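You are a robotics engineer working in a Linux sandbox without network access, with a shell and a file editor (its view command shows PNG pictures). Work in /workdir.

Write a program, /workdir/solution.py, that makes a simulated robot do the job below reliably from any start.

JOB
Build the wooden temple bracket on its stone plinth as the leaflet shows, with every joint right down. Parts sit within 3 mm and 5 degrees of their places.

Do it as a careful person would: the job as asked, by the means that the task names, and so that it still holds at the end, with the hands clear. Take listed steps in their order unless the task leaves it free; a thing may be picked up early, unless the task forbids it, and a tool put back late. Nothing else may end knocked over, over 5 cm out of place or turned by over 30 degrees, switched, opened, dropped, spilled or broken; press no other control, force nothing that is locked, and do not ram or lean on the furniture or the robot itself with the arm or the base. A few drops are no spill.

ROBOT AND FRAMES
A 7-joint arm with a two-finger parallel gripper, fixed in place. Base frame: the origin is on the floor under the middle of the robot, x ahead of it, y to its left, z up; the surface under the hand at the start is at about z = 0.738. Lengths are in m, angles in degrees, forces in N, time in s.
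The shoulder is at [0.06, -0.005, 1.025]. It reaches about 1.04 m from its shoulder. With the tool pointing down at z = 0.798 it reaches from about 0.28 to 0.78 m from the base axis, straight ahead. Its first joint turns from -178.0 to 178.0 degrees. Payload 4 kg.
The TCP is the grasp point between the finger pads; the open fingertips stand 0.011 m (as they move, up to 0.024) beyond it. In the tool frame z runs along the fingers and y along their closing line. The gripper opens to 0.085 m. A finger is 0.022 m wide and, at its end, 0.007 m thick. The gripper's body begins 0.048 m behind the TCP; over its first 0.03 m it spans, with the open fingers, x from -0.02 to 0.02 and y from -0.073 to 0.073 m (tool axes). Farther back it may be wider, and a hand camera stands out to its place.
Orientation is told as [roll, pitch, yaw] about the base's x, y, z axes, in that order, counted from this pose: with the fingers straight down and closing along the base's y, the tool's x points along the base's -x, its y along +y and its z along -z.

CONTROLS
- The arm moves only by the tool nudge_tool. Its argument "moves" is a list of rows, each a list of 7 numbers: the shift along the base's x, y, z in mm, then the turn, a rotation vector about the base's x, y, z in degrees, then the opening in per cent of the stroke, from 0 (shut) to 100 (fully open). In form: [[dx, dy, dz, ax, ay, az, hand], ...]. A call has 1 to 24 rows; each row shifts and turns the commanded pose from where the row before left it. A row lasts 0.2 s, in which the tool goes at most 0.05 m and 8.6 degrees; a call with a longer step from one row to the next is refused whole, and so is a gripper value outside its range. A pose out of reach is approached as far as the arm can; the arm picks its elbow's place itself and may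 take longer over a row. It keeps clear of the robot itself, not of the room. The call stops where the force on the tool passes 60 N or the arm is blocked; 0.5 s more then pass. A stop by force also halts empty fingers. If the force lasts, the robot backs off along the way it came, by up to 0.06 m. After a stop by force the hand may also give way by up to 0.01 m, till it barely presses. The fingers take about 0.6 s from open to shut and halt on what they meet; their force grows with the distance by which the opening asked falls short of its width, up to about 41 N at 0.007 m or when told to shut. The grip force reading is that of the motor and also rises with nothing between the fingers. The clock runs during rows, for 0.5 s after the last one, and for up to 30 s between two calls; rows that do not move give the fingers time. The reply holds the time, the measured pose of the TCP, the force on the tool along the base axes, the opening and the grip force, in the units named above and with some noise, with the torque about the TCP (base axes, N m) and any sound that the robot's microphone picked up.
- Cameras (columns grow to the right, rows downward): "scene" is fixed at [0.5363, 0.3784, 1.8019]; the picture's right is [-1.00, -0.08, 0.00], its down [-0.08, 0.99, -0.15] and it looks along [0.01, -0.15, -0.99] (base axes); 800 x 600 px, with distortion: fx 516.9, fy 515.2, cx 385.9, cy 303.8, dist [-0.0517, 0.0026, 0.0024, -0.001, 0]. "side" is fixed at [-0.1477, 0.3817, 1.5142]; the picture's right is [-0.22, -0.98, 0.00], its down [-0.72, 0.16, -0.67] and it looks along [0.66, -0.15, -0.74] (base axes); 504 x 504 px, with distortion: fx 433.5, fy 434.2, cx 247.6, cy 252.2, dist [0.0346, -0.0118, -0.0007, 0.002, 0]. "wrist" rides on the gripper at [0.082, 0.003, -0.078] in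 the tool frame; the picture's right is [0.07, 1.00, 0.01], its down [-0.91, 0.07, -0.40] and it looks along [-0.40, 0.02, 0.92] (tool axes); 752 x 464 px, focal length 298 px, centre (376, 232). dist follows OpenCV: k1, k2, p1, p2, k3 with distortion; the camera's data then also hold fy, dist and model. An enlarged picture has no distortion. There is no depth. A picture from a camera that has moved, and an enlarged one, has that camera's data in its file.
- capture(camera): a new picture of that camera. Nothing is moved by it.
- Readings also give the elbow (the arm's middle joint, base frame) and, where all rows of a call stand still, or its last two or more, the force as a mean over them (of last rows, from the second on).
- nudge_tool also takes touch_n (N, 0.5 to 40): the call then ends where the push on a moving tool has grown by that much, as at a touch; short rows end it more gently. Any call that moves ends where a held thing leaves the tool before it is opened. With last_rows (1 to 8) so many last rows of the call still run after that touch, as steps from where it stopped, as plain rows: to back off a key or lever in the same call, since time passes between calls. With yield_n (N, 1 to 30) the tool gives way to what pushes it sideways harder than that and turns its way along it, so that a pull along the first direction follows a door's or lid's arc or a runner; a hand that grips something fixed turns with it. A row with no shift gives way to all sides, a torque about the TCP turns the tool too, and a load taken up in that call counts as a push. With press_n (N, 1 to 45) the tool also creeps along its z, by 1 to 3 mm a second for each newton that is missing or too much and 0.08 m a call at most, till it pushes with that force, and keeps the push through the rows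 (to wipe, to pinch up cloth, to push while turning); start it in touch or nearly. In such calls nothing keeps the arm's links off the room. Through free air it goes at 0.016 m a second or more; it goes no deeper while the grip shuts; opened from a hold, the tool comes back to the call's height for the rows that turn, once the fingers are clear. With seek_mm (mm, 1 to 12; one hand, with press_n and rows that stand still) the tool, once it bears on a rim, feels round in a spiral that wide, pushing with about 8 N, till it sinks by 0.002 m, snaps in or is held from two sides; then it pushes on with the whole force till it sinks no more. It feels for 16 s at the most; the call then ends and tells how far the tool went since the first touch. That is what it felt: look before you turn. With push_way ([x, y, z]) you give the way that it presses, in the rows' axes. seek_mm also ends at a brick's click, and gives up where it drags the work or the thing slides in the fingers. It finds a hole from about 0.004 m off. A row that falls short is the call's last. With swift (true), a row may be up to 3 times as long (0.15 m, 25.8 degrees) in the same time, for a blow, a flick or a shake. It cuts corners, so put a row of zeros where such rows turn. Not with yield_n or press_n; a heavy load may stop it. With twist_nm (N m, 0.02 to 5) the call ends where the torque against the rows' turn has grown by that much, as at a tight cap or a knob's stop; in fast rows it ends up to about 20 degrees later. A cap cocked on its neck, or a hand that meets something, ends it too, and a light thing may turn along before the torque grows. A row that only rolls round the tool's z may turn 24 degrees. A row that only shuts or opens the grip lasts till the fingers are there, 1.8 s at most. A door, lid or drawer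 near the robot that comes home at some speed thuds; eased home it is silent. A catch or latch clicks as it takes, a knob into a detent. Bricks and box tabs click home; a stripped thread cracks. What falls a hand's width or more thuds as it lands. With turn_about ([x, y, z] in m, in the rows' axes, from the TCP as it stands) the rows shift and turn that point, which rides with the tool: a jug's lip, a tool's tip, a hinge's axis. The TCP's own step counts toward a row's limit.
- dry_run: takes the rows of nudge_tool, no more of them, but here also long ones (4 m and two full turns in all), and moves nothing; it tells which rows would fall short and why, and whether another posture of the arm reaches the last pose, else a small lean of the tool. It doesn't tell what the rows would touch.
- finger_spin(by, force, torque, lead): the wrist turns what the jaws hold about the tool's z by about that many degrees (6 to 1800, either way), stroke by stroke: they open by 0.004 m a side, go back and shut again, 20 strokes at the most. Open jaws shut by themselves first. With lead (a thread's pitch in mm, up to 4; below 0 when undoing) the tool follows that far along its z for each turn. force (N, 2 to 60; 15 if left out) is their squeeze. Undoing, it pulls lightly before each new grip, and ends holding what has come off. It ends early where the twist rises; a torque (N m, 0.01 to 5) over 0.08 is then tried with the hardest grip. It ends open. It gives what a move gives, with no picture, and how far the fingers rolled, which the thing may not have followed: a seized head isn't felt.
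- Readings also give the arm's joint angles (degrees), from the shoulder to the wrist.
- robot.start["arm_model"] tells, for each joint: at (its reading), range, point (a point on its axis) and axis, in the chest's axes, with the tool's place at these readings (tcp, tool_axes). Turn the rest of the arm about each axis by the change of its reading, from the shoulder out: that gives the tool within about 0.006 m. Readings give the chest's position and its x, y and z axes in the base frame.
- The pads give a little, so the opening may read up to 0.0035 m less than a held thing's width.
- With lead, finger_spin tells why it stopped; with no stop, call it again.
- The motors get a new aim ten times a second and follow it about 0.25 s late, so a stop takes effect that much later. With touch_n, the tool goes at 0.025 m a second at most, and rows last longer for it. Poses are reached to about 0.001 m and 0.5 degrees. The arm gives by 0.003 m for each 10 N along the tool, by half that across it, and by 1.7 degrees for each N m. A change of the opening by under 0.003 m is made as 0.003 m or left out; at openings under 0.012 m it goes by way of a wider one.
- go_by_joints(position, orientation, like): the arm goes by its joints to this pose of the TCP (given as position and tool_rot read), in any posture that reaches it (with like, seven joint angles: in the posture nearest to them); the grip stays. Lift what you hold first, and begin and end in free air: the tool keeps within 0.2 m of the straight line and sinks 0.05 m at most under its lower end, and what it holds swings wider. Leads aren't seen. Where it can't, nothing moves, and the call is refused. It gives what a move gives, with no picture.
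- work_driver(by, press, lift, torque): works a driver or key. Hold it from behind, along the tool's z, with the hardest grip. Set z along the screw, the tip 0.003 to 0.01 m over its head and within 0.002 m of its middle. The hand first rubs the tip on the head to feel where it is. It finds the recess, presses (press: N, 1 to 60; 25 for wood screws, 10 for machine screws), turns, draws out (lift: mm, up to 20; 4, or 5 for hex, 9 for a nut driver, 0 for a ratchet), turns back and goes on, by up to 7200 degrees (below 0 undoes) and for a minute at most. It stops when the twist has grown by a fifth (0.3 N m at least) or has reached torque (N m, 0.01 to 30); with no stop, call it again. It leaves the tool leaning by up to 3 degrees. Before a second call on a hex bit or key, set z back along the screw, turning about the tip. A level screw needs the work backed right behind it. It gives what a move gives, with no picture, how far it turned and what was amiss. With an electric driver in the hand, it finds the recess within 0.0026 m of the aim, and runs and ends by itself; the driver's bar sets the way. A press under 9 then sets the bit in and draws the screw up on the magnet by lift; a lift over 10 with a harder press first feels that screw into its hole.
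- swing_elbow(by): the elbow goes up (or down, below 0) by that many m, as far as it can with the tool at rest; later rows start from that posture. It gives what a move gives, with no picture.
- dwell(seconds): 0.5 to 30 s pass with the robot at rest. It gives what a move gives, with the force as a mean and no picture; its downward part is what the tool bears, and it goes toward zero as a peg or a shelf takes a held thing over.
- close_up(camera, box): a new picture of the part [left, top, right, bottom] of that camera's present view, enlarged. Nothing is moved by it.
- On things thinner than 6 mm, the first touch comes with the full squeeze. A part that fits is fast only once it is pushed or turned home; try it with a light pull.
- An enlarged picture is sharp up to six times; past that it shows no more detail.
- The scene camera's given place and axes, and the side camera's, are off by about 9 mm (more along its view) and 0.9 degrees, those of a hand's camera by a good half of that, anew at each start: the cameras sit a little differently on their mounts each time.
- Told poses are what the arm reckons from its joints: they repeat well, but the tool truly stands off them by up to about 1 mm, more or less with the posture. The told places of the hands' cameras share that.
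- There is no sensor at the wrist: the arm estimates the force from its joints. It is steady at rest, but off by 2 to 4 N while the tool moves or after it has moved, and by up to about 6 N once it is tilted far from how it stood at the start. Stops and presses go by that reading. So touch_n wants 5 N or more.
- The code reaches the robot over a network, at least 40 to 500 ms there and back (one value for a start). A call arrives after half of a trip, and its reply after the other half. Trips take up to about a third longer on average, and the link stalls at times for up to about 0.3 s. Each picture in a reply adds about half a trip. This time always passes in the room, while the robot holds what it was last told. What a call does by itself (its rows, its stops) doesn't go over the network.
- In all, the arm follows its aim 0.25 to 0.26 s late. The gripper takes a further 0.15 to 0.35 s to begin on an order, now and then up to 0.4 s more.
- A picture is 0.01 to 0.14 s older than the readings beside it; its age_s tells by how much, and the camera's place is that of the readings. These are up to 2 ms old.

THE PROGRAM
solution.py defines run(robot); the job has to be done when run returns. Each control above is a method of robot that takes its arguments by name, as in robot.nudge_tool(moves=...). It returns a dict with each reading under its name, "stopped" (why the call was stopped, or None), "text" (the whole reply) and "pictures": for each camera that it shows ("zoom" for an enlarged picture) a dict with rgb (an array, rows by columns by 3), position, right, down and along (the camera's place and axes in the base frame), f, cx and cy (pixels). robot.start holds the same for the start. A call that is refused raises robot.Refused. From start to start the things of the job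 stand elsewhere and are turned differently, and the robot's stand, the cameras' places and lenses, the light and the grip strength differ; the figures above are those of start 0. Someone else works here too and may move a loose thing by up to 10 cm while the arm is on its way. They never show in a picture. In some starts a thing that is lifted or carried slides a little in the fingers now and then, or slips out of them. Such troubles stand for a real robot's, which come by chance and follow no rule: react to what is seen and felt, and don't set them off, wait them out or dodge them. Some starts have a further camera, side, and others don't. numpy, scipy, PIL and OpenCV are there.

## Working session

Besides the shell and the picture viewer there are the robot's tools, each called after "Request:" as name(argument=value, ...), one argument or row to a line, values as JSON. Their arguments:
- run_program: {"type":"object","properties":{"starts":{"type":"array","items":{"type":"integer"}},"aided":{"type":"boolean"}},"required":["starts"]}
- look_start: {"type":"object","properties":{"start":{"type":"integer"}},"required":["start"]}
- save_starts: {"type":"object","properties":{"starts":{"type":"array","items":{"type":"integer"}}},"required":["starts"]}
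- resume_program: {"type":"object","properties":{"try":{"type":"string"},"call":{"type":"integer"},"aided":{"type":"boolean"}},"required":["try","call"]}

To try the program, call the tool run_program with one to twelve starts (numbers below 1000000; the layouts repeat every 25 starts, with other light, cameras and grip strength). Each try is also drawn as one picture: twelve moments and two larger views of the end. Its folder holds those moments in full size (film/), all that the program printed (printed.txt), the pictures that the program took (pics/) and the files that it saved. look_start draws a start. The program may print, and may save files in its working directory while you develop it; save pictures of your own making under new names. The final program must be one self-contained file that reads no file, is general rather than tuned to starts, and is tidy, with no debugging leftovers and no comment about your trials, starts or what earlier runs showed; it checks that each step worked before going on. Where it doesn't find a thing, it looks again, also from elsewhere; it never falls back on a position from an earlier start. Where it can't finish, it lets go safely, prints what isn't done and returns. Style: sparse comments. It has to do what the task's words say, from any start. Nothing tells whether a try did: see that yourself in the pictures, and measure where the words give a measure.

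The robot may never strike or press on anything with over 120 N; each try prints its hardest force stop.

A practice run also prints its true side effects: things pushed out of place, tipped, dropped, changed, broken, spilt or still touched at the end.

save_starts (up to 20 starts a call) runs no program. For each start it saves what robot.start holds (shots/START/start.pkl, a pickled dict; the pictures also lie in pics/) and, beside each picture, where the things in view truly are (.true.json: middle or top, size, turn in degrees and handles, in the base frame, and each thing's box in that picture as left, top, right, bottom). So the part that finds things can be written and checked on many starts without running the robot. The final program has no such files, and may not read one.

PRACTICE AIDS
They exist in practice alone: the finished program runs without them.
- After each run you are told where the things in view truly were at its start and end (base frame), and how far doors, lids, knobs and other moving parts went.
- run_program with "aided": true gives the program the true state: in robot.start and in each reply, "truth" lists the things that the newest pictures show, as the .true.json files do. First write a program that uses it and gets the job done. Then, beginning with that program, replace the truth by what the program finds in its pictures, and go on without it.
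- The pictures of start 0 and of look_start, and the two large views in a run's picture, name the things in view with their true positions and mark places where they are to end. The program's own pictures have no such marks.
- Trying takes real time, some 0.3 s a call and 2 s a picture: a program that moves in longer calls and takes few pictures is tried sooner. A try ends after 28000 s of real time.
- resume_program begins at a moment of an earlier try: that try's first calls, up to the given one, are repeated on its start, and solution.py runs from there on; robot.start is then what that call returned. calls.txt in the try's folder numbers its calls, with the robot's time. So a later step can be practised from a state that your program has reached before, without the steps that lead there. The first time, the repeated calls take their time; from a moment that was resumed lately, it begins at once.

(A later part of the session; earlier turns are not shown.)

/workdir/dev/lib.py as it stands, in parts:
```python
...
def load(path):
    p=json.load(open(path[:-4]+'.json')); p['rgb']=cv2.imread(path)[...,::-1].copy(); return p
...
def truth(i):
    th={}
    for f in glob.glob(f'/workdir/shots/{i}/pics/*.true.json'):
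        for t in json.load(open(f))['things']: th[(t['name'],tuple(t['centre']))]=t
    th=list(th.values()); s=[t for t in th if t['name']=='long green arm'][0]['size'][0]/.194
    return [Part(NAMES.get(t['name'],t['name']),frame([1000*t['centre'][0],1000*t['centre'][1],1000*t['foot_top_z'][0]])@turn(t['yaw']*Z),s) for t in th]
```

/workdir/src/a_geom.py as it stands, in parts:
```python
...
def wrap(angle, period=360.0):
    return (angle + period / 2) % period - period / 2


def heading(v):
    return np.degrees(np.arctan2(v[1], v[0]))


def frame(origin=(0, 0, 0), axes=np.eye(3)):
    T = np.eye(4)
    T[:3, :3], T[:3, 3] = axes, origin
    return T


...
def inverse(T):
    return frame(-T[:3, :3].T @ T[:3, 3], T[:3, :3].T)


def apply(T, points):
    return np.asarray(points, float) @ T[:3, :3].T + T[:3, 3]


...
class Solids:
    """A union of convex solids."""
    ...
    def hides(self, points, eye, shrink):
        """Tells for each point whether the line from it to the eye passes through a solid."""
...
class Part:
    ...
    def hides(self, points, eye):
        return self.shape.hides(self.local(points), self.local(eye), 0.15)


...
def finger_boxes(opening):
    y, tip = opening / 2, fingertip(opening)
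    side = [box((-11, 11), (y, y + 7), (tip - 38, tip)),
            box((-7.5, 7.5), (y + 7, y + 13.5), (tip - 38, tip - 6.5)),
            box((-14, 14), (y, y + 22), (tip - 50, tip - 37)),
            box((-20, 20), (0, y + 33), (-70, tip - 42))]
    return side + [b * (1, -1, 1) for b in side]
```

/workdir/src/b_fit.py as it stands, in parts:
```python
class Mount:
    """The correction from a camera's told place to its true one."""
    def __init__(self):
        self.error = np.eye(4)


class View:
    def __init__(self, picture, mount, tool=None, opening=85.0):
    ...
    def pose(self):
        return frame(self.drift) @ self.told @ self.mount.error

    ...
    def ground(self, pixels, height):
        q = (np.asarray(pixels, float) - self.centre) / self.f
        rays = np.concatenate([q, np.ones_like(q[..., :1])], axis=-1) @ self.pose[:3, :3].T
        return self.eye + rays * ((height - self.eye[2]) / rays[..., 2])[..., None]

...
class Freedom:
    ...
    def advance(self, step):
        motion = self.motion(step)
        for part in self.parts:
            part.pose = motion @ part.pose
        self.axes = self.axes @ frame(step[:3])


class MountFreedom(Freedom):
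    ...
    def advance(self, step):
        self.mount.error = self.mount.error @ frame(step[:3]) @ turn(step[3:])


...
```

```bash
cd /workdir && cat src/b_fit.py && cat dev/lib.py && cat dev/base0.py && cat solution.py && cat dev/t2.py
```

```text
class Mount:
    """The correction from a camera's told place to its true one."""

    def __init__(self):
        self.error = np.eye(4)


class View:
    def __init__(self, picture, mount, tool=None, opening=85.0):
        self.f, self.centre = picture["f"], np.array([picture["cx"], picture["cy"]], float)
        self.matrix = np.array([[self.f, 0, self.centre[0]], [0, self.f, self.centre[1]], [0, 0, 1]])
        self.rgb = np.ascontiguousarray(picture["rgb"], np.uint8)
        self.size = np.array(self.rgb.shape[1::-1])
        if picture.get("dist") is not None:
            lens = self.matrix.copy()
            lens[1, 1] = picture.get("fy", self.f)
            self.rgb = cv2.undistort(self.rgb, lens, np.array(picture["dist"], float), None, self.matrix)
        u, _, vt = np.linalg.svd(np.array([picture["right"], picture["down"], picture["along"]]).T)
        self.told = frame(1000 * np.array(picture["position"]), u @ vt)
        self.mount, self.tool = mount, tool
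        self.drift = np.zeros(3)
        self.fingers = None if tool is None else Solids(finger_boxes(opening))

    @property
    def pose(self):
        return frame(self.drift) @ self.told @ self.mount.error

    @property
    def eye(self):
        return self.pose[:3, 3]

    def project(self, points):
        q = apply(inverse(self.pose), points)
        return self.centre + self.f * q[..., :2] / np.maximum(q[..., 2:], 1.0)

    def ground(self, pixels, height):
        q = (np.asarray(pixels, float) - self.centre) / self.f
        rays = np.concatenate([q, np.ones_like(q[..., :1])], axis=-1) @ self.pose[:3, :3].T
        return self.eye + rays * ((height - self.eye[2]) / rays[..., 2])[..., None]

    def pixel_size(self, point):
        return max(apply(inverse(self.pose), point)[2], 30.0) / self.f

    def shows(self, points, parts=()):
        pixels = self.project(points)
        seen = ((pixels > 3) & (pixels < self.size - 4)).all(1)
        eye = self.eye
        if self.fingers is not None and seen.any():
            back = inverse(self.tool)
            seen[seen] = ~self.fingers.hides(apply(back, points[seen]), apply(back, eye), -0.7)
        for part in parts:
            if seen.any():
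                seen[seen] = ~part.hides(points[seen], eye)
        return seen

    def sample(self, pixels):
        maps = pixels.reshape(len(pixels), -1, 2).astype(np.float32)
        colours = cv2.remap(self.rgb, maps, None, cv2.INTER_LINEAR, borderMode=cv2.BORDER_REPLICATE)
        return colours.reshape(pixels.shape[:-1] + (3,)).astype(np.float32)


class Trace:
    """A part's visible edge points in one view, with the picture's contrast across each."""

    def __init__(self, view, part, others, reach, stride=1):
        self.view, self.part = view, part
        shape = part.shape
        sight = part.local(view.eye) - shape.points
        left, right = (sight * shape.left).sum(1) > 0, (sight * shape.right).sum(1) > 0
        outline = (left != right) & shape.convex
        end_on = np.abs((unit(sight) * shape.ways).sum(1)) > 0.96
        index = np.flatnonzero((outline | (shape.sharp & (left | right))) & ~end_on)[::stride]
        index = index[view.shows(part.world(shape.points[index]), [part] + [p for p in others if p is not part])]
        self.count = len(index)
        if not self.count:
            return
        self.index, self.outline = index, outline[index]
        # A bevelled edge shows its farther lip as the outline where the bevel itself is in sight.
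        on_left = ((sight * (shape.left + shape.right)).sum(1) > 0) != left
        share = np.where(outline, on_left, 0.5)[:, None]
        self.points = (shape.points + share * shape.left_lip + (1 - share) * shape.right_lip)[index]
        self.weight = np.where(self.outline, 1.0, 0.5)
        world = part.world(self.points)
        self.origin = view.project(world)
        along = unit(view.project(part.world(self.points + 0.1 * shape.ways[index])) - self.origin)
        self.normal = along[:, ::-1] * (1, -1)
        self.mm = apply(inverse(view.pose), world)[:, 2] / view.f
        self.pixel = float(np.median(self.mm))
        self.half = int(reach / self.pixel) + 4
        steps = np.arange(-self.half - 1, self.half + 2)
        line = self.origin[:, None] + steps[:, None] * self.normal[:, None]
        colours = np.mean([view.sample(line + k * along[:, None]) for k in (-2, -1, 0, 1, 2)], axis=0)
        change = ndimage.gaussian_filter1d(colours, 0.9, axis=1, order=1, mode="nearest")[:, 1:-1]
        grey = change.mean(2)
        level = ndimage.uniform_filter1d(colours.mean(2), 15, axis=1, mode="nearest")[:, 1:-1]
        self.contrast = np.sqrt(grey ** 2 + 2 * ((change - grey[..., None]) ** 2).sum(2)) / (level + 30)
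        self.noise = max(2.5 * np.percentile(self.contrast, 35), 0.006)
        excess = np.maximum(self.contrast - self.noise, 0)
        self.strength = excess / (excess + 0.025)
        before, here, after = self.contrast[:, :-2], self.contrast[:, 1:-1], self.contrast[:, 2:]
        self.peaks = self.strength[:, 1:-1] * ((here > before) & (here >= after))
        self.places = steps[2:-2] + np.clip(0.5 * (after - before) / np.maximum(2 * here - before - after, 1e-9), -1, 1)

    def offsets(self, world):
        return ((self.view.project(world) - self.origin) * self.normal).sum(-1)

    def slopes(self, world):
        """Pixels across the edge for each mm that a point moves in the base frame."""
        pose = self.view.pose
        q = apply(inverse(pose), world)
        slope = np.c_[self.normal, -(self.normal * q[:, :2]).sum(1) / q[:, 2]]
        return (slope * self.view.f / q[:, 2:]) @ pose[:3, :3].T

    def match(self, world, tolerance):
        """Gives the way to the likeliest picture edge, in mm, and how far to trust it."""
        gaps = (self.places - self.offsets(world)[:, None]) * self.mm[:, None]
        trust = self.peaks * np.exp(-0.5 * (gaps / max(tolerance, 0.8 * self.pixel)) ** 2)
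        best = np.arange(self.count), trust.argmax(1)
        return gaps[best], trust[best]

    def agreement(self):
        """Sums of matched and of all edge weight, apart for edges along and across the part."""
        trust = self.match(self.part.world(self.points), 0.3)[1]
        weight = np.where(self.outline, 1.0, 0.25)
        lengthwise = (np.abs(self.part.shape.ways[self.index, 0]) > 0.7).astype(int)
        return np.array([np.bincount(lengthwise, w, 2) for w in (weight * np.minimum(trust / 0.4, 1), weight)])


def trace_all(views, parts, others, reach, stride=1):
    scenery = list(parts) + [p for p in others if p not in parts]
    traces = [Trace(view, part, scenery, reach, stride) for view in views for part in parts]
    return [t for t in traces if t.count >= 6]


class Freedom:
    """A small rigid motion that a fit may give some parts, in the axes of a frame, with its likely size."""

    def __init__(self, parts, axes, spread):
        self.parts, self.axes, self.spread = list(parts), axes, np.array(spread, float) + 1e-5
        self.total = np.zeros(len(self.spread))

    def affects(self, trace):
        return trace.part in self.parts

    def columns(self, trace, world, slopes):
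        return self.twist_columns(self.axes, world, slopes)

    @staticmethod
    def twist_columns(axes, world, slopes):
        return np.c_[slopes @ axes[:3, :3], np.radians(np.cross(world - axes[:3, 3], slopes) @ axes[:3, :3])]

    def motion(self, step):
        return self.axes @ frame(step[:3]) @ turn(step[3:]) @ inverse(self.axes)

    def advance(self, step):
        motion = self.motion(step)
        for part in self.parts:
            part.pose = motion @ part.pose
        self.axes = self.axes @ frame(step[:3])


class MountFreedom(Freedom):
    def __init__(self, mount, spread):
        super().__init__([], None, spread)
        self.mount = mount

    def affects(self, trace):
        return trace.view.mount is self.mount

    def columns(self, trace, world, slopes):
        return -self.twist_columns(trace.view.pose, world, slopes)

    def advance(self, step):
        self.mount.error = self.mount.error @ frame(step[:3]) @ turn(step[3:])


class DriftFreedom(Freedom):
    """The arm's own error of place in the posture where some views were taken."""

    def __init__(self, views, spread):
        super().__init__([], None, [spread] * 3)
        self.views = views

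    def affects(self, trace):
        return trace.view in self.views

    def columns(self, trace, world, slopes):
        return -slopes

    def advance(self, step):
        for view in self.views:
            view.drift = view.drift + step


class ScaleFreedom(Freedom):
    def __init__(self, parts, spread):
        super().__init__(parts, None, [spread])

    def columns(self, trace, world, slopes):
        return ((world - trace.part.pose[:3, 3]) * slopes).sum(1, keepdims=True)

    def advance(self, step):
        for part in self.parts:
            part.scale *= 1 + step[0]


def loose(part, shift, yaw, height=0.0, tilt=0.0):
    return Freedom([part], frame(part.centre), [shift, shift, height, tilt, tilt, yaw])


def fit(views, parts, freedoms, others=(), rounds=(1.0, 0.4)):
    """Moves the freedoms till the parts' edges lie on the pictures' edges, and rates each part."""
    bounds = np.cumsum([0] + [len(f.spread) for f in freedoms])
    slots = [np.arange(a, b) for a, b in zip(bounds, bounds[1:])]
    stiffness = np.concatenate([f.spread for f in freedoms]) ** -2
    for start in rounds:
        traces = trace_all(views, parts, others, 3 * start + 1)
        for tolerance in start * np.array([1, 1, 0.8, 0.65, 0.5, 0.5]):
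            lhs, rhs = np.diag(stiffness), -stiffness * np.concatenate([f.total for f in freedoms])
            for trace in traces:
                active = [i for i, f in enumerate(freedoms) if f.affects(trace)]
                if active:
                    world = trace.part.world(trace.points)
                    gaps, trust = trace.match(world, tolerance)
                    slopes = trace.slopes(world) * trace.mm[:, None]
                    J = np.hstack([freedoms[i].columns(trace, world, slopes) for i in active])
                    weighted = J.T * (trust * trace.weight / (0.3 ** 2 + (0.7 * trace.pixel) ** 2))
                    index = np.concatenate([slots[i] for i in active])
                    lhs[np.ix_(index, index)] += weighted @ J
                    rhs[index] += weighted @ gaps
            step = np.linalg.solve(lhs, rhs)
            for freedom, slot in zip(freedoms, slots):
                freedom.advance(step[slot])
    for part in parts:
        matched, total = sum((t.agreement() for t in traces if t.part is part), np.zeros((2, 2)))
        share = np.sqrt(total)
        part.evidence = total.sum()
        part.quality = float((matched / (total + 1e-9)) @ share / (share.sum() + 1e-9))


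def search(views, freedom, reach, step, others=()):
    """Tries a grid of motions within reach and makes the one that meets most edges; gives its score."""
    reach = np.array(reach, float)
    corners = apply(inverse(freedom.axes), np.vstack([p.corners for p in freedom.parts]))
    levers = [np.radians(np.linalg.norm(np.delete(corners, k, axis=1), axis=1).max()) for k in range(3)]
    steps = step / np.array([1, 1, 1] + levers)
    travel = np.linalg.norm(reach[:3]) + reach[3:] @ levers
    stride = 1 + sum(len(p.shape.points) for p in freedom.parts) // 500
    traces = trace_all(views, freedom.parts, others, 1.2 * travel + step, stride)
    grid = np.stack(np.meshgrid(*map(span, reach, steps), indexing="ij"), -1).reshape(-1, 6).astype(np.float32)
    scores, total = np.zeros(len(grid)), 5.0
    for trace in traces:
        world = trace.part.world(trace.points)
        J = freedom.columns(trace, world, trace.slopes(world)).astype(np.float32)
        width = max(0.7 * step / trace.pixel, 0.8)
        bell = np.exp(-0.5 * (span(2 * width, 1) / width) ** 2)
        peaks = np.pad(trace.peaks, ((0, 0), (1, 1)))
        table = np.exp(ndimage.grey_dilation(np.log(peaks + 1e-4), structure=np.log(bell)[None])).astype(np.float32)
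        rows = np.arange(trace.count) * table.shape[1]
        for k in range(0, len(grid), 4000):
            cells = np.clip(grid[k:k + 4000] @ J.T + (trace.half + 0.5), 0, 2 * trace.half).astype(np.int32)
            scores[k:k + 4000] += table.ravel()[cells + rows] @ trace.weight.astype(np.float32)
        total += trace.weight.sum()
    scores = scores / total - 0.01 * ((grid / (reach + 1e-9)) ** 2).sum(1)
    freedom.advance(grid[scores.argmax()].astype(float))
    return scores.max()
import glob,json,sys,os,pickle,time
sys.path.insert(0,'/workdir/dev')
from mont import mont
exec(compile(''.join(open(f).read() for f in sorted(glob.glob('/workdir/src/[a-y]_*.py'))),'/tmp/all.py','exec'))
open('/tmp/all.py','w').write(''.join(open(f).read() for f in sorted(glob.glob('/workdir/src/[a-y]_*.py'))))
np.set_printoptions(precision=2,suppress=True,linewidth=200)
def load(path):
    p=json.load(open(path[:-4]+'.json')); p['rgb']=cv2.imread(path)[...,::-1].copy(); return p
def draw(view,parts,k=1,others=()):
    im=cv2.resize(view.rgb[...,::-1],None,fx=k,fy=k,interpolation=cv2.INTER_CUBIC)
    for t in trace_all([view],parts,others,2):
        g,tr=t.match(t.part.world(t.points),0.3)
        for p,q in zip(t.origin,tr):
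            cv2.circle(im,tuple(int(x) for x in ((p+0.5)*k-0.5)*16),12,(255,255,0) if q>0.25 else (255,0,255),-1,cv2.LINE_AA,4)
    return im
NAMES={'stone plinth':'plinth','round column':'column'}
def truth(i):
    th={}
    for f in glob.glob(f'/workdir/shots/{i}/pics/*.true.json'):
        for t in json.load(open(f))['things']: th[(t['name'],tuple(t['centre']))]=t
    th=list(th.values()); s=[t for t in th if t['name']=='long green arm'][0]['size'][0]/.194
    return [Part(NAMES.get(t['name'],t['name']),frame([1000*t['centre'][0],1000*t['centre'][1],1000*t['foot_top_z'][0]])@turn(t['yaw']*Z),s) for t in th]
import numpy as np, time, os, pickle
from scipy.spatial.transform import Rotation as Rot
R0=np.diag([-1.,1,-1])
def rz(a): return Rot.from_euler('z',a,degrees=True).as_matrix()
def ry(a): return Rot.from_euler('y',a,degrees=True).as_matrix()
def rx(a): return Rot.from_euler('x',a,degrees=True).as_matrix()
class A:
    def __init__(s,robot):
        s.r=robot; s.take(robot.start); s.hand=min(100,robot.start['opening']/0.085*100)
    def take(s,r):
        s.last=r; s.p=np.array(r['position']); s.R=Rot.from_euler('xyz',r['tool_rot'],degrees=True).as_matrix()@R0
    def go(s,p=None,R=None,hand=None,step=45,still=0,say=True,**kw):
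        p=s.p if p is None else np.array(p); R=s.R if R is None else R
        if hand is not None: s.hand=hand
        d=(p-s.p)*1000; w=Rot.from_matrix(R@s.R.T).as_rotvec(degrees=True)
        n=int(max(1,np.ceil(np.linalg.norm(d)/step),np.ceil(np.linalg.norm(w)/8.4)))
        rows=[[*(d/n),*(w/n),s.hand]]*n+[[0]*6+[s.hand]]*still
        t=time.time()
        for i in range(0,len(rows),24):
            r=s.r.nudge_tool(moves=[[float(x) for x in q] for q in rows[i:i+24]],**kw); s.take(r)
            if r['stopped']: break
        if say: print('go t=%.1f'%r['time_s'],'rt %.2f'%(time.time()-t),np.round(s.p,4),'err',np.round((s.p-p)*1000,1),np.round(Rot.from_matrix(s.R@R.T).as_rotvec(degrees=True),2),'F',r['ft_force'],'op',r['opening'],r['grip_force'],r['joint angles'],r['stopped'],list(r['pictures']))
        return r
    def zoom(s,X,rad):
        c=s.r.start['pictures']['wrist']
        Rs=Rot.from_euler('xyz',s.r.start['tool_rot'],degrees=True).as_matrix()@R0
        Rc=s.R@Rs.T@np.array([c['right'],c['down'],c['along']]).T; pc=s.p+s.R@Rs.T@(c['position']-s.r.start['position'])
        q=Rc.T@(np.array(X)-pc); u=c['cx']+c['f']*q[0]/q[2]; v=c['cy']+c['f']*q[1]/q[2]; h=c['f']*rad/q[2]
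        t=time.time()
        r=s.r.close_up(camera='wrist',box=[int(max(0,u-h*1.3)),int(max(0,v-h)),int(min(752,u+h*1.3)),int(min(464,v+h))])

        return r
class Kin:
    def __init__(s,st):
        m=st['arm_model']; c=np.array(st['chest position'])
        s.at=np.array(m['at']); s.pt=np.array(m['point'])+c; s.ax=np.array(m['axis']); s.ax/=np.linalg.norm(s.ax,axis=1)[:,None]
        s.tcp=np.array(m['tcp'])+c; s.R=np.array(m['tool_axes']).T; s.rng=np.array(m['range'])
    def fk(s,q):
        R=np.eye(3); t=np.zeros(3); P=[];Ax=[]
        for i in range(7):
            P.append(R@s.pt[i]+t); Ax.append(R@s.ax[i])
            Q=Rot.from_rotvec(s.ax[i]*np.radians(q[i]-s.at[i])).as_matrix()
            t=R@(s.pt[i]-Q@s.pt[i])+t; R=R@Q
        return R@s.tcp+t,R@s.R,np.array(P),np.array(Ax)
def like(p,yaw):
    az=np.degrees(np.arctan2(p[1],p[0]-0.06))
    return [float(az),45,0,70,0,65,float((yaw-az)%360-180)]
def gj(a,p,R,lk):
    t=time.time()
    try:
        r=a.r.go_by_joints(position=[float(x) for x in p],orientation=[float(x) for x in Rot.from_matrix(R@R0).as_euler('xyz',degrees=True)],**({'like':lk} if lk else {}))
    except a.r.Refused as e:
        print('refused',e); return None
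    a.take(r)
    print('gj t=%.1f'%r['time_s'],'rt %.2f'%(time.time()-t),np.round(a.p,4),'err',np.round((a.p-p)*1000,1),np.round(Rot.from_matrix(a.R@R.T).as_rotvec(degrees=True),2),r['joint angles'],lk,r['stopped'])
    return r
import numpy as np, time, os, pickle
from scipy.spatial.transform import Rotation as Rot
R0=np.diag([-1.,1,-1])
def rz(a): return Rot.from_euler('z',a,degrees=True).as_matrix()
def ry(a): return Rot.from_euler('y',a,degrees=True).as_matrix()
def rx(a): return Rot.from_euler('x',a,degrees=True).as_matrix()
class A:
    def __init__(s,robot):
        s.r=robot; s.take(robot.start); s.hand=min(100,robot.start['opening']/0.085*100)
    def take(s,r):
        s.last=r; s.p=np.array(r['position']); s.R=Rot.from_euler('xyz',r['tool_rot'],degrees=True).as_matrix()@R0
    def go(s,p=None,R=None,hand=None,step=45,still=0,say=True,**kw):
        p=s.p if p is None else np.array(p); R=s.R if R is None else R
        if hand is not None: s.hand=hand
        d=(p-s.p)*1000; w=Rot.from_matrix(R@s.R.T).as_rotvec(degrees=True)
        n=int(max(1,np.ceil(np.linalg.norm(d)/step),np.ceil(np.linalg.norm(w)/8.4)))
        rows=[[*(d/n),*(w/n),s.hand]]*n+[[0]*6+[s.hand]]*still
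        t=time.time()
        for i in range(0,len(rows),24):
            r=s.r.nudge_tool(moves=[[float(x) for x in q] for q in rows[i:i+24]],**kw); s.take(r)
            if r['stopped']: break
        if say: print('go t=%.1f'%r['time_s'],'rt %.2f'%(time.time()-t),np.round(s.p,4),'err',np.round((s.p-p)*1000,1),np.round(Rot.from_matrix(s.R@R.T).as_rotvec(degrees=True),2),'F',r['ft_force'],'op',r['opening'],r['grip_force'],r['joint angles'],r['stopped'],list(r['pictures']))
        return r
    def zoom(s,X,rad):
        c=s.r.start['pictures']['wrist']
        Rs=Rot.from_euler('xyz',s.r.start['tool_rot'],degrees=True).as_matrix()@R0
        Rc=s.R@Rs.T@np.array([c['right'],c['down'],c['along']]).T; pc=s.p+s.R@Rs.T@(c['position']-s.r.start['position'])
        q=Rc.T@(np.array(X)-pc); u=c['cx']+c['f']*q[0]/q[2]; v=c['cy']+c['f']*q[1]/q[2]; h=c['f']*rad/q[2]
        t=time.time()
        r=s.r.close_up(camera='wrist',box=[int(max(0,u-h*1.3)),int(max(0,v-h)),int(min(752,u+h*1.3)),int(min(464,v+h))])

        return r
class Kin:
    def __init__(s,st):
        m=st['arm_model']; c=np.array(st['chest position'])
        s.at=np.array(m['at']); s.pt=np.array(m['point'])+c; s.ax=np.array(m['axis']); s.ax/=np.linalg.norm(s.ax,axis=1)[:,None]
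        s.tcp=np.array(m['tcp'])+c; s.R=np.array(m['tool_axes']).T; s.rng=np.array(m['range'])
    def fk(s,q):
        R=np.eye(3); t=np.zeros(3); P=[];Ax=[]
        for i in range(7):
            P.append(R@s.pt[i]+t); Ax.append(R@s.ax[i])
            Q=Rot.from_rotvec(s.ax[i]*np.radians(q[i]-s.at[i])).as_matrix()
            t=R@(s.pt[i]-Q@s.pt[i])+t; R=R@Q
        return R@s.tcp+t,R@s.R,np.array(P),np.array(Ax)
def like(p,yaw):
    az=np.degrees(np.arctan2(p[1],p[0]-0.06))
    return [float(az),45,0,70,0,65,float((yaw-az)%360-180)]
def gj(a,p,R,lk):
    t=time.time()
    try:
        r=a.r.go_by_joints(position=[float(x) for x in p],orientation=[float(x) for x in Rot.from_matrix(R@R0).as_euler('xyz',degrees=True)],**({'like':lk} if lk else {}))
    except a.r.Refused as e:
        print('refused',e); return None
    a.take(r)
    print('gj t=%.1f'%r['time_s'],'rt %.2f'%(time.time()-t),np.round(a.p,4),'err',np.round((a.p-p)*1000,1),np.round(Rot.from_matrix(a.R@R.T).as_rotvec(degrees=True),2),r['joint angles'],lk,r['stopped'])
    return r
def run(robot):
    a=A(robot)
    tr=robot.start['truth']
    T={t['name']:t for t in tr}
    P=np.array([0.605,0.215,0.9])
    gj(a,P,rz(-120)@R0,like(P,-120))
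    R=rz(-120)@R0
    def n(rows,tag):
        r=robot.nudge_tool(moves=[list(map(float,x))+[100] for x in rows]); a.take(r)
        print(tag,'%.1f'%r['time_s'],np.round((a.p-P)*1000,1),np.round(Rot.from_matrix(a.R@R.T).as_rotvec(degrees=True),1),r['joint angles'],r['ft_force'])
    Z=[0]*6
    for i in range(4): n([Z],'zero')
    for i in range(10): n([[0.1,0,0,0,0,0]],'x.1')
    for i in range(8): n([[-0.3,0,0,0,0,0]],'x-.3')
    for i in range(3): n([Z],'zero')
    for i in range(8): n([[0,0,-1,0,0,0]],'z-1')
    for i in range(3): n([Z],'zero')
    for i in range(4):
        n([[0,0,-1,0,0,0]]*6,'z-1x6'); n([Z]*3,'zero')
    for i in range(4):
        n([[0,0,10,0,0,0]],'z10'); n([Z],'zero');n([Z],'zero');n([Z]*5,'zero')
    c=robot.start['pictures']['scene']; Rc=np.array([c['right'],c['down'],c['along']]).T
    z0=0.741
    for nm in ['round column','large cross block','small cross block']:
        t=T[nm]; P=np.array(t['centre']); az=np.degrees(np.arctan2(P[1],P[0]-0.06))
        y=min([((t['yaw']+180*k-az)%360)-360+az for k in range(2)],key=lambda y:abs(y-az+180))
        w=t['size'][1]
        gj(a,[P[0],P[1],z0+0.17],rz(y)@R0,like(P,y))
        zg=z0+{'round column':0.05,'large cross block':0.03}.get(nm,0.028)
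        a.go([P[0],P[1],zg],rz(y)@R0,step=20,hand=(w+0.022)/0.00085,say=0)
        a.go(hand=0,still=2,say=0)
        a.go([P[0],P[1],z0+0.2],rz(y)@R0,say=0)
        Q=np.array([0.55,0.18,1.50]); z=np.array([0.45,0.1,0.88]); z/=np.linalg.norm(z)
        x=np.cross([0,1,0],z); x/=np.linalg.norm(x)
        if gj(a,Q,np.array([x,np.cross(z,x),z]).T,None) or gj(a,Q,np.array([-x,-np.cross(z,x),z]).T,None):
            q=Rc.T@(Q+z*(zg-z0)-c['position']); u=c['cx']+c['f']*q[0]/q[2]; v=c['cy']+c['f']*q[1]/q[2]; h=60
            print(u,v)
            if v<65:
                a.go(a.p+[-0.12,0,0]); Q=a.p
                q=Rc.T@(Q+z*(zg-z0)-c['position']); u=c['cx']+c['f']*q[0]/q[2]; v=c['cy']+c['f']*q[1]/q[2]; h=60
            robot.close_up(camera='scene',box=[int(u-h*1.33),int(max(0,v-h)),int(u+h*1.33),int(v+h)])
            print('POSE',a.p,a.R)
        gj(a,[P[0],P[1],z0+0.25],rz(y)@R0,like(P,y))
        a.go([P[0],P[1],zg+0.001],rz(y)@R0,step=20,say=0)
        a.go(hand=(w+0.012)/0.00085,say=0)
        a.go(a.p+[0,0,0.15],say=0)
from t1 import *
import lib
m.error=inverse(he)@frame([0,0,-6.4])@he
_ta=lib.trace_all
lib.trace_all=lambda views,ps,*a: [t for v in views for t in _ta([v],[p for p in ps if p.kind==v.part.kind],[p for p in a[0] if p.kind!=v.part.kind],*a[1:])]
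def ba(used,views,dr=0.3,rounds=(1.5,0.8,0.4,0.3)):
    fr=[MountFreedom(m,[5,5,5,1,1,1]),Freedom(used,np.eye(4),[0,0,.05,0,0,0]),ScaleFreedom(used,.02)]+[loose(p,5,5,0.5,0.05) for p in used]+[DriftFreedom(list(g),dr) for k,g in itertools.groupby(views,lambda v:tuple(np.round(v.tool[:2,0],1))+(v.part.kind,))]
    fit(views,used,fr,parts,rounds=rounds)
u=used; vs=[v for v in views if v.part in u]
for p in u: search([v for v in vs if v.part is p],loose(p,1,1),[5,5,0,0,0,3],1.5)
t0=time.time(); ba(u,vs,0.01);ba(u,vs,0.01); print([round(p.quality,2) for p in u],u[0].scale); ba(u,vs,0.1,(0.5,0.3)); print(time.time()-t0)
print('mount',m.error[:3,3],turn_of(m.error),'scale %.4f'%u[0].scale,'drift',np.std([v.drift for v in vs],axis=0))
for p in u: print(p.kind,p.pose[:3,3],'%.2f %.2f'%(heading(p.pose[:,0]),p.quality))
def edges(p,vs):
    G={}
    for t in trace_all(vs,[p],parts,3):
        w=p.world(t.points); g,tr=t.match(w,0.5); S=(t.slopes(w)*t.mm[:,None])@p.pose[:3,:3]
        for i,k in enumerate(t.index):
            q=p.shape.points[k].copy(); d=p.shape.ways[k].copy(); s=S[i].copy()
            if p.kind in('column','plinth') and np.hypot(*q[:2])>12 and np.hypot(*q[:2])<40:
                R=turn(-heading(q)*Z)[:3,:3]; q=R@q; d=np.round(R@d); s=R@s; q=np.round(q*2)/2
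            sg=np.where(q<0,-1,1); q*=sg; d*=sg; s*=sg
            if p.shape.symmetry!=180 and q[0]<q[1] : q=q[[1,0,2]];d=d[[1,0,2]];s=s[[1,0,2]]
            d*=np.sign(d[np.abs(d).argmax()]); q0=q-d*(q@d) if np.abs(d).max()>0.999 else q-d*q[2]/d[2]
            if tr[i]>0.3: G.setdefault((tuple(np.round(d,2)+0.),tuple(np.round(q0,1)+0.)),[]).append((*s,g[i],tr[i]*(1 if t.outline[i] else 0.3)))
    for k in sorted(G):
        a=np.array(G[k])
        if a[:,4].sum()<7: continue
        w=a[:,4].copy()
        for _ in range(4):
            x=np.linalg.solve((a[:,:3].T*w)@a[:,:3]+0.3*np.eye(3),(a[:,:3].T*w)@a[:,3]); r=a[:,3]-a[:,:3]@x; w=a[:,4]/(1+(r/0.15)**2)
        if np.abs(x).max()>0.075: print('   ',np.array(k[0]),np.array(k[1]),len(a),'d',x,'res %.2f'%np.median(np.abs(r)))
if __name__=='__main__':
    for p in u:
        if p.kind in('short green arm','long blue arm','small cross block'): continue
        print(p.kind); edges(p,[v for v in vs if v.part is p])
    for p in u:
        print(p.kind)
        for v in vs:
            if v.part is p:
                q=p.at(p.pose); v.drift=np.zeros(3); fit([v],[q],[loose(q,3,2,3,.3)],parts,rounds=(1.5,1,.5,.3)); print(' ',v.name,q.centre-p.centre,'%.2f'%q.quality,end='')
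        print()
```

View /workdir/start0/pics/000_scene.png

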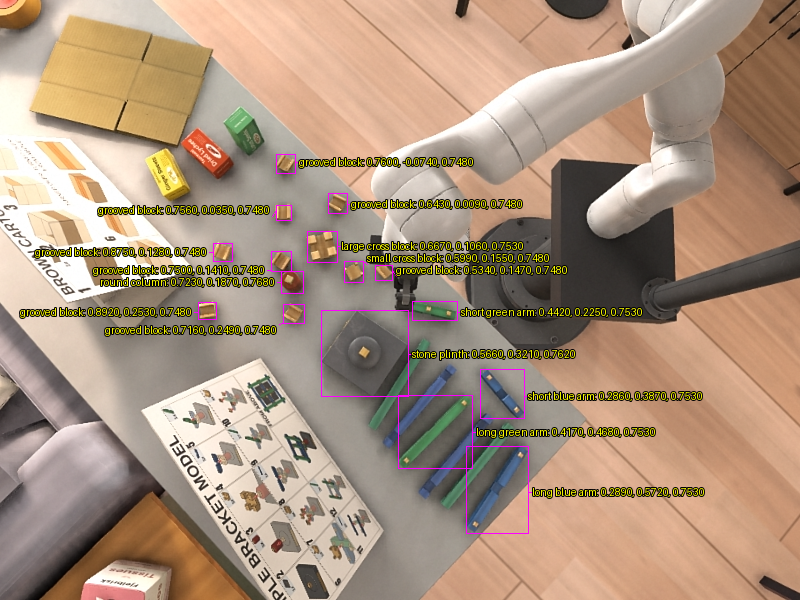

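```bash
cd /workdir && cat dev/mont.py && cat dev/t1.py && ls shots/0 shots/0/pics && python dev/mont.py 3 660 $(for i in 1 5 6 7 12 16; do ls shots/$i/pics/*scene.png; done) && python - <<'E'
import pickle
s=pickle.load(open('/workdir/shots/0/start.pkl','rb'))
for k,v in s.items():
    if k=='pictures':
        for n,p in v.items(): print(n,{a:b for a,b in p.items() if a!='rgb'})
    else: print(k,v)
E
```

```text
import sys,cv2,numpy as np
def mont(files,out,cols=2,w=752,label=True):
    ims=[]
    for f in files:
        im=cv2.imread(f) if isinstance(f,str) else f
        h=int(w*464/752); k=min(w/im.shape[1],h/im.shape[0])
        im=cv2.resize(im,None,fx=k,fy=k,interpolation=cv2.INTER_AREA)
        c=np.zeros((h,w,3),np.uint8); c[:min(h,im.shape[0]),:min(w,im.shape[1])]=im[:h,:w]
        if label and isinstance(f,str): cv2.putText(c,f.split('/')[-1][:-4],(4,14),0,0.45,(0,255,255),1)
        ims.append(c)
    while len(ims)%cols: ims.append(np.zeros_like(ims[0]))
    cv2.imwrite(out,np.vstack([np.hstack(ims[i:i+cols]) for i in range(0,len(ims),cols)]))
if __name__=='__main__':
    mont(sys.argv[3:],'/tmp/m.png',int(sys.argv[1]),int(sys.argv[2]))
from lib import *
t0=time.time()
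parts=truth(11)
parts+= [Part('blue beam',frame([450.4,363.5,741])@turn(48.4*Z),1.0),Part('green beam',frame([321.6,498.5,741])@turn(37.5*Z),1.0)]
st=pickle.load(open('shots/11/start.pkl','rb')); m=Mount()
DOWN=frame(axes=np.diag([-1.,1,-1]))
he=inverse(frame(1000*np.array(st['position']))@DOWN)@View(st['pictures']['wrist'],m).told
views=[]
for f in sorted(glob.glob('runs/005_start11/pics/*zoom.png')):
    p=load(f)
    if p['position'][2]>1.7: continue
    T=View(p,m).told@inverse(he)
    if T[2,3]<815: continue
    v=View(p,m,T); v.name=f[-12:-9]; v.part=min(parts,key=lambda q:np.linalg.norm(q.centre[:2]-T[:2,3])); views.append(v)
used=list(dict.fromkeys(v.part for v in views))
if __name__=='__main__':
  print(time.time()-t0,{k:len(s.points) for k,s in SHAPES.items()})
  ims=[]
  for p in used:
    for v in [v for v in views if v.part is p][:3:2]:
        q=p.at(p.pose); t0=time.time()
        sc=search([v],loose(q,1,1),[10,10,0,0,0,6],1.0); t1=time.time()
        fit([v],[q],[loose(q,5,5,5,1)])
        print(p.kind,v.name,'%.2f %.2f'%(sc,q.quality),q.centre-p.centre,turn_of(q.pose@inverse(p.pose)),'%.2f %.2f'%(t1-t0,time.time()-t1))
    ims.append(draw(v,[q]))
  mont(ims[:9],'/tmp/m.png',3,660)
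shots/0:
pics
start.pkl

shots/0/pics:
000_scene.json
000_scene.png
000_scene.true.json
000_side.json
000_side.png
000_side.true.json
000_wrist.json
000_wrist.png
000_wrist.true.json
stopped None
text time_s: 0.0
position: [0.5052, 0.1972, 1.0098]
tool_rot: [0.0, 0.0, 0.0]
ft_force: [0.0, 0.0, 0.0]
wrist_torque: [0.0, 0.0, 0.0]
opening: 0.0853
grip_force: 0.0
joint angles: [2.3, 30.3, -35.9, 78.6, 17.7, 76.7, 141.5]
elbow: [0.2692, 0.0018, 1.3901]
chest position: [-0.0, 0.0001, 1.0249]
chest axes: [[1.0, 0.0, 0.0], [0.0, 1.0, 0.0], [0.0, 0.0, 1.0]]
time_s 0.0
position [0.5052, 0.1972, 1.0098]
tool_rot [0.0, 0.0, 0.0]
ft_force [0.0, 0.0, 0.0]
wrist_torque [0.0, 0.0, 0.0]
opening 0.0853
grip_force 0.0
joint angles [2.3, 30.3, -35.9, 78.6, 17.7, 76.7, 141.5]
elbow [0.2692, 0.0018, 1.3901]
chest position [-0.0, 0.0001, 1.0249]
chest axes [[1.0, 0.0, 0.0], [0.0, 1.0, 0.0], [0.0, 0.0, 1.0]]
scene {'position': array([0.5363, 0.3784, 1.8019]), 'right': array([-0.997 , -0.0768,  0.    ]), 'down': array([-0.0759,  0.9853, -0.1533]), 'along': array([ 0.0118, -0.1528, -0.9882]), 'f': 516.9, 'cx': 385.9, 'cy': 303.8, 'fy': 515.2, 'dist': array([-0.0517,  0.0026,  0.0024, -0.001 ,  0.    ]), 'model': 'radial', 'age_s': 0.036}
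wrist {'position': array([0.4229, 0.2008, 1.0881]), 'right': array([-0.0725,  0.9973, -0.0118]), 'down': array([0.9144, 0.0712, 0.3985]), 'along': array([ 0.3983,  0.0181, -0.9171]), 'f': 298.4, 'cx': 376.0, 'cy': 232.0, 'age_s': 0.028}
side {'position': array([-0.1477,  0.3817,  1.5142]), 'right': array([-0.2179, -0.976 ,  0.    ]), 'down': array([-0.7217,  0.1611, -0.6732]), 'along': array([ 0.6571, -0.1467, -0.7394]), 'f': 433.5, 'cx': 247.6, 'cy': 252.2, 'fy': 434.2, 'dist': array([ 0.0346, -0.0118, -0.0007,  0.002 ,  0.    ]), 'model': 'radial', 'age_s': 0.028}
arm_model {'at': [2.25, 30.31, -35.88, 78.61, 17.71, 76.65, 141.54], 'range': [[-175.0, 175.0], [-126.0, 126.0], [-175.0, 175.0], [2.0, 145.0], [-175.0, 175.0], [-117.0, 117.0], [-175.0, 175.0]], 'point': [[0.06, 0.0, -0.1284], [0.0602, -0.0054, 0.0], [0.1666, -0.0076, 0.1816], [0.2692, 0.0016, 0.3651], [0.4247, 0.1328, 0.319], [0.5053, 0.197, 0.2945], [0.5052, 0.1972, 0.1271]], 'axis': [[0.0, 0.0, 1.0], [-0.0393, 0.9992, 0.0], [-0.5044, -0.0198, -0.8633], [-0.5375, 0.7897, 0.2958], [-0.7621, -0.605, 0.2305], [-0.6218, 0.7832, -0.0001], [-0.0004, -0.0001, 1.0]], 'slides': [False, False, False, False, False, False, False], 'tcp': [0.5053, 0.1972, -0.015], 'tool_axes': [[-1.0, 0.0003, -0.0004], [0.0003, 1.0, 0.0001], [0.0004, 0.0001, -1.0]]}
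```

View /tmp/m.png

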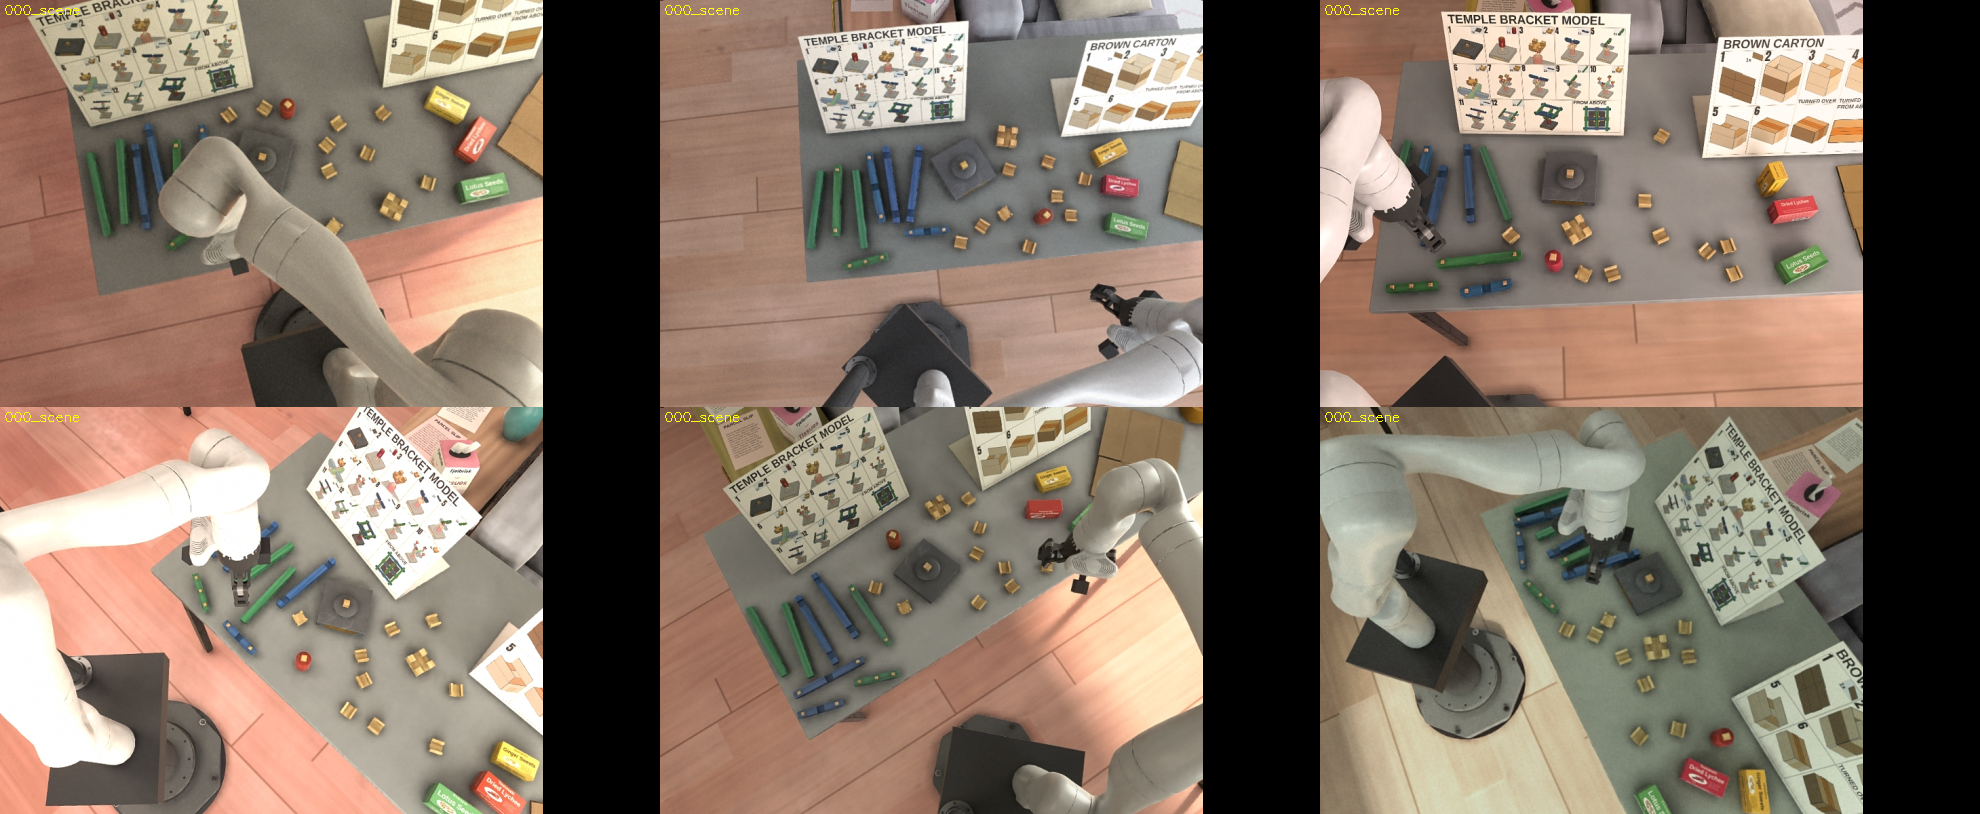

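```bash
cd /workdir && python - <<'E'
import re
s=open('src/b_fit.py').read()
s=s.replace('''                freedom.advance(step[slot])
''','''                freedom.advance(step[slot])
                freedom.total += step[slot]
''')
s=s.replace("def __init__(self, picture, mount, tool=None, opening=85.0):","def __init__(self, picture, mount, screen=None):")
s=s.replace('''        self.mount, self.tool = mount, tool
''','''        self.mount, self.screen = mount, screen
''')
s=s.replace('''        self.fingers = None if tool is None else Solids(finger_boxes(opening))
''','')
s=s.replace('''        if self.fingers is not None and seen.any():
            back = inverse(self.tool)
            seen[seen] = ~self.fingers.hides(apply(back, points[seen]), apply(back, eye), -0.7)
''','''        if self.screen is not None and seen.any():
            seen[seen] = ~self.screen.hides(points[seen], eye, -0.7)
''')
s=s.replace('''        u, _, vt = np.linalg.svd(np.array([picture["right"], picture["down"], picture["along"]]).T)
        self.told = frame(1000 * np.array(picture["position"]), u @ vt)
''','''        self.told = told_pose(picture)
''')
s=s.replace('''class View:
''','''def told_pose(picture):
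    u, _, vt = np.linalg.svd(np.array([picture["right"], picture["down"], picture["along"]]).T)
    return frame(1000 * np.array(picture["position"]), u @ vt)


class View:
    """A picture with its camera; the screen is the part of the robot that may stand in the way."""

''')
open('src/b_fit.py','w').write(s)
E
cat > /tmp/q.py <<'E'
import sys; sys.path.insert(0,'/workdir/dev')
from lib import *
for i in range(25):
    P=truth(i); pl=[p for p in P if p.kind=='plinth'][0]
    st=pickle.load(open(f'/workdir/shots/{i}/start.pkl','rb'))
    v=View(st['pictures']['scene'],Mount())
    g=v.ground(v.centre,740); S=np.array([60,0,0])
    az=heading(pl.centre-S)
    A=[wrap(heading(p.centre-S)-az) for p in P]; R=[np.linalg.norm((p.centre-S)[:2]) for p in P]
    he=inverse(frame(1000*np.array(st['position']))@np.diag([-1,1,-1,1]))@told_pose(st['pictures']['wrist'])
    print(i,'az %.0f r %.0f yaw-az %.0f'%(az,np.linalg.norm((pl.centre-S)[:2]),wrap(heading(pl.pose[:,0])-az)),'look az %.0f r %.0f'%(wrap(heading(g-S)-az),np.linalg.norm((g-S)[:2])),'parts az %.0f..%.0f r %.0f..%.0f'%(min(A),max(A),min(R),max(R)),'start az %.0f j7 %.0f'%(heading(np.array(st['position'])*1000-S)-az,st['joint angles'][6]),he[:3,3],list(st['pictures']),st['pictures']['scene']['rgb'].shape)
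E
python /tmp/q.py
```

```text
0 az 32 r 599 yaw-az 27 look az -9 r 534 parts az -38..36 r 443..870 start az -8 j7 142 [ 82.3   3.6 -78.3] ['scene', 'wrist', 'side'] (600, 800, 3)
1 az 6 r 524 yaw-az -125 look az 3 r 420 parts az -47..29 r 329..660 start az 16 j7 142 [ 75.5  -3.9 -77.1] ['scene', 'wrist', 'side'] (600, 800, 3)
2 az 43 r 614 yaw-az -132 look az -3 r 540 parts az -37..34 r 426..753 start az -42 j7 141 [ 79.2   4.9 -75.6] ['scene', 'wrist', 'side'] (600, 800, 3)
3 az 24 r 549 yaw-az -73 look az 5 r 540 parts az -31..27 r 402..782 start az -32 j7 -134 [ 84.4  -1.3 -78.1] ['scene', 'wrist', 'side'] (600, 800, 3)
4 az 31 r 530 yaw-az 168 look az 11 r 510 parts az -27..44 r 471..797 start az 14 j7 134 [ 81.7   1.5 -75.7] ['scene', 'wrist', 'side'] (600, 800, 3)
5 az 37 r 625 yaw-az -51 look az 10 r 473 parts az -32..37 r 393..746 start az -50 j7 -155 [ 84.5  -1.1 -79.2] ['scene', 'wrist', 'side'] (600, 800, 3)
6 az 29 r 666 yaw-az -78 look az -7 r 560 parts az -38..40 r 368..869 start az 24 j7 127 [ 82.    5.  -76.1] ['scene', 'wrist', 'side'] (600, 800, 3)
7 az 29 r 644 yaw-az -47 look az 12 r 500 parts az -32..38 r 380..830 start az 11 j7 136 [ 75.6  -4.7 -78. ] ['scene', 'wrist', 'side'] (600, 800, 3)
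8 az 17 r 535 yaw-az 167 look az -4 r 524 parts az -53..33 r 375..752 start az -14 j7 154 [ 82.5  -6.5 -79.2] ['scene', 'wrist', 'side'] (600, 800, 3)
9 az 29 r 426 yaw-az 140 look az 5 r 496 parts az -38..36 r 297..752 start az 45 j7 106 [ 77.3   0.1 -75.9] ['scene', 'wrist', 'side'] (600, 800, 3)
10 az 31 r 559 yaw-az 149 look az 8 r 571 parts az -39..36 r 351..735 start az 42 j7 106 [ 80.7   5.4 -79.8] ['scene', 'wrist', 'side'] (600, 800, 3)
11 az 22 r 586 yaw-az -51 look az -4 r 496 parts az -34..54 r 356..737 start az 46 j7 112 [ 74.6  -2.6 -75. ] ['scene', 'wrist', 'side'] (600, 800, 3)
12 az 35 r 625 yaw-az 116 look az 5 r 508 parts az -33..46 r 475..807 start az -30 j7 152 [ 86.    0.4 -80.9] ['scene', 'wrist', 'side'] (600, 800, 3)
13 az 32 r 583 yaw-az 26 look az -1 r 611 parts az -38..34 r 414..861 start az 7 j7 136 [ 83.2   6.7 -74.5] ['scene', 'wrist', 'side'] (600, 800, 3)
14 az 34 r 543 yaw-az -71 look az -2 r 458 parts az -40..46 r 397..839 start az -26 j7 152 [ 79.2   4.  -80.1] ['scene', 'wrist', 'side'] (600, 800, 3)
15 az 36 r 522 yaw-az -67 look az -4 r 486 parts az -39..41 r 378..803 start az -27 j7 147 [ 76.7  -1.2 -75.5] ['scene', 'wrist', 'side'] (600, 800, 3)
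16 az 29 r 627 yaw-az -77 look az -9 r 428 parts az -37..34 r 338..809 start az -4 j7 139 [ 78.9   0.1 -78.8] ['scene', 'wrist', 'side'] (600, 800, 3)
17 az 37 r 552 yaw-az -144 look az -3 r 443 parts az -45..47 r 375..708 start az 38 j7 105 [ 79.8   3.2 -79.5] ['scene', 'wrist', 'side'] (600, 800, 3)
18 az 30 r 520 yaw-az 109 look az -7 r 516 parts az -44..38 r 348..722 start az 12 j7 135 [ 82.4  -0.7 -78.7] ['scene', 'wrist', 'side'] (600, 800, 3)
19 az 3 r 491 yaw-az -92 look az -0 r 503 parts az -52..38 r 326..751 start az 23 j7 142 [ 78.2  -2.6 -78.8] ['scene', 'wrist', 'side'] (600, 800, 3)
20 az 27 r 516 yaw-az -81 look az 4 r 468 parts az -35..51 r 362..712 start az 52 j7 101 [ 84.2   1.6 -79.5] ['scene', 'wrist', 'side'] (600, 800, 3)
21 az 31 r 554 yaw-az -86 look az 10 r 465 parts az -32..45 r 388..804 start az -21 j7 143 [ 82.8  -0.6 -77.1] ['scene', 'wrist', 'side'] (600, 800, 3)
22 az 38 r 437 yaw-az -134 look az 4 r 436 parts az -38..42 r 397..753 start az 42 j7 100 [ 80.2  -4.9 -81.2] ['scene', 'wrist', 'side'] (600, 800, 3)
23 az 35 r 545 yaw-az 9 look az -2 r 591 parts az -36..40 r 397..811 start az 27 j7 119 [ 76.5  -5.1 -77.1] ['scene', 'wrist', 'side'] (600, 800, 3)
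24 az 40 r 578 yaw-az -168 look az 2 r 413 parts az -34..43 r 446..783 start az 29 j7 110 [ 75.3  -4.8 -76.3] ['scene', 'wrist', 'side'] (600, 800, 3)
```

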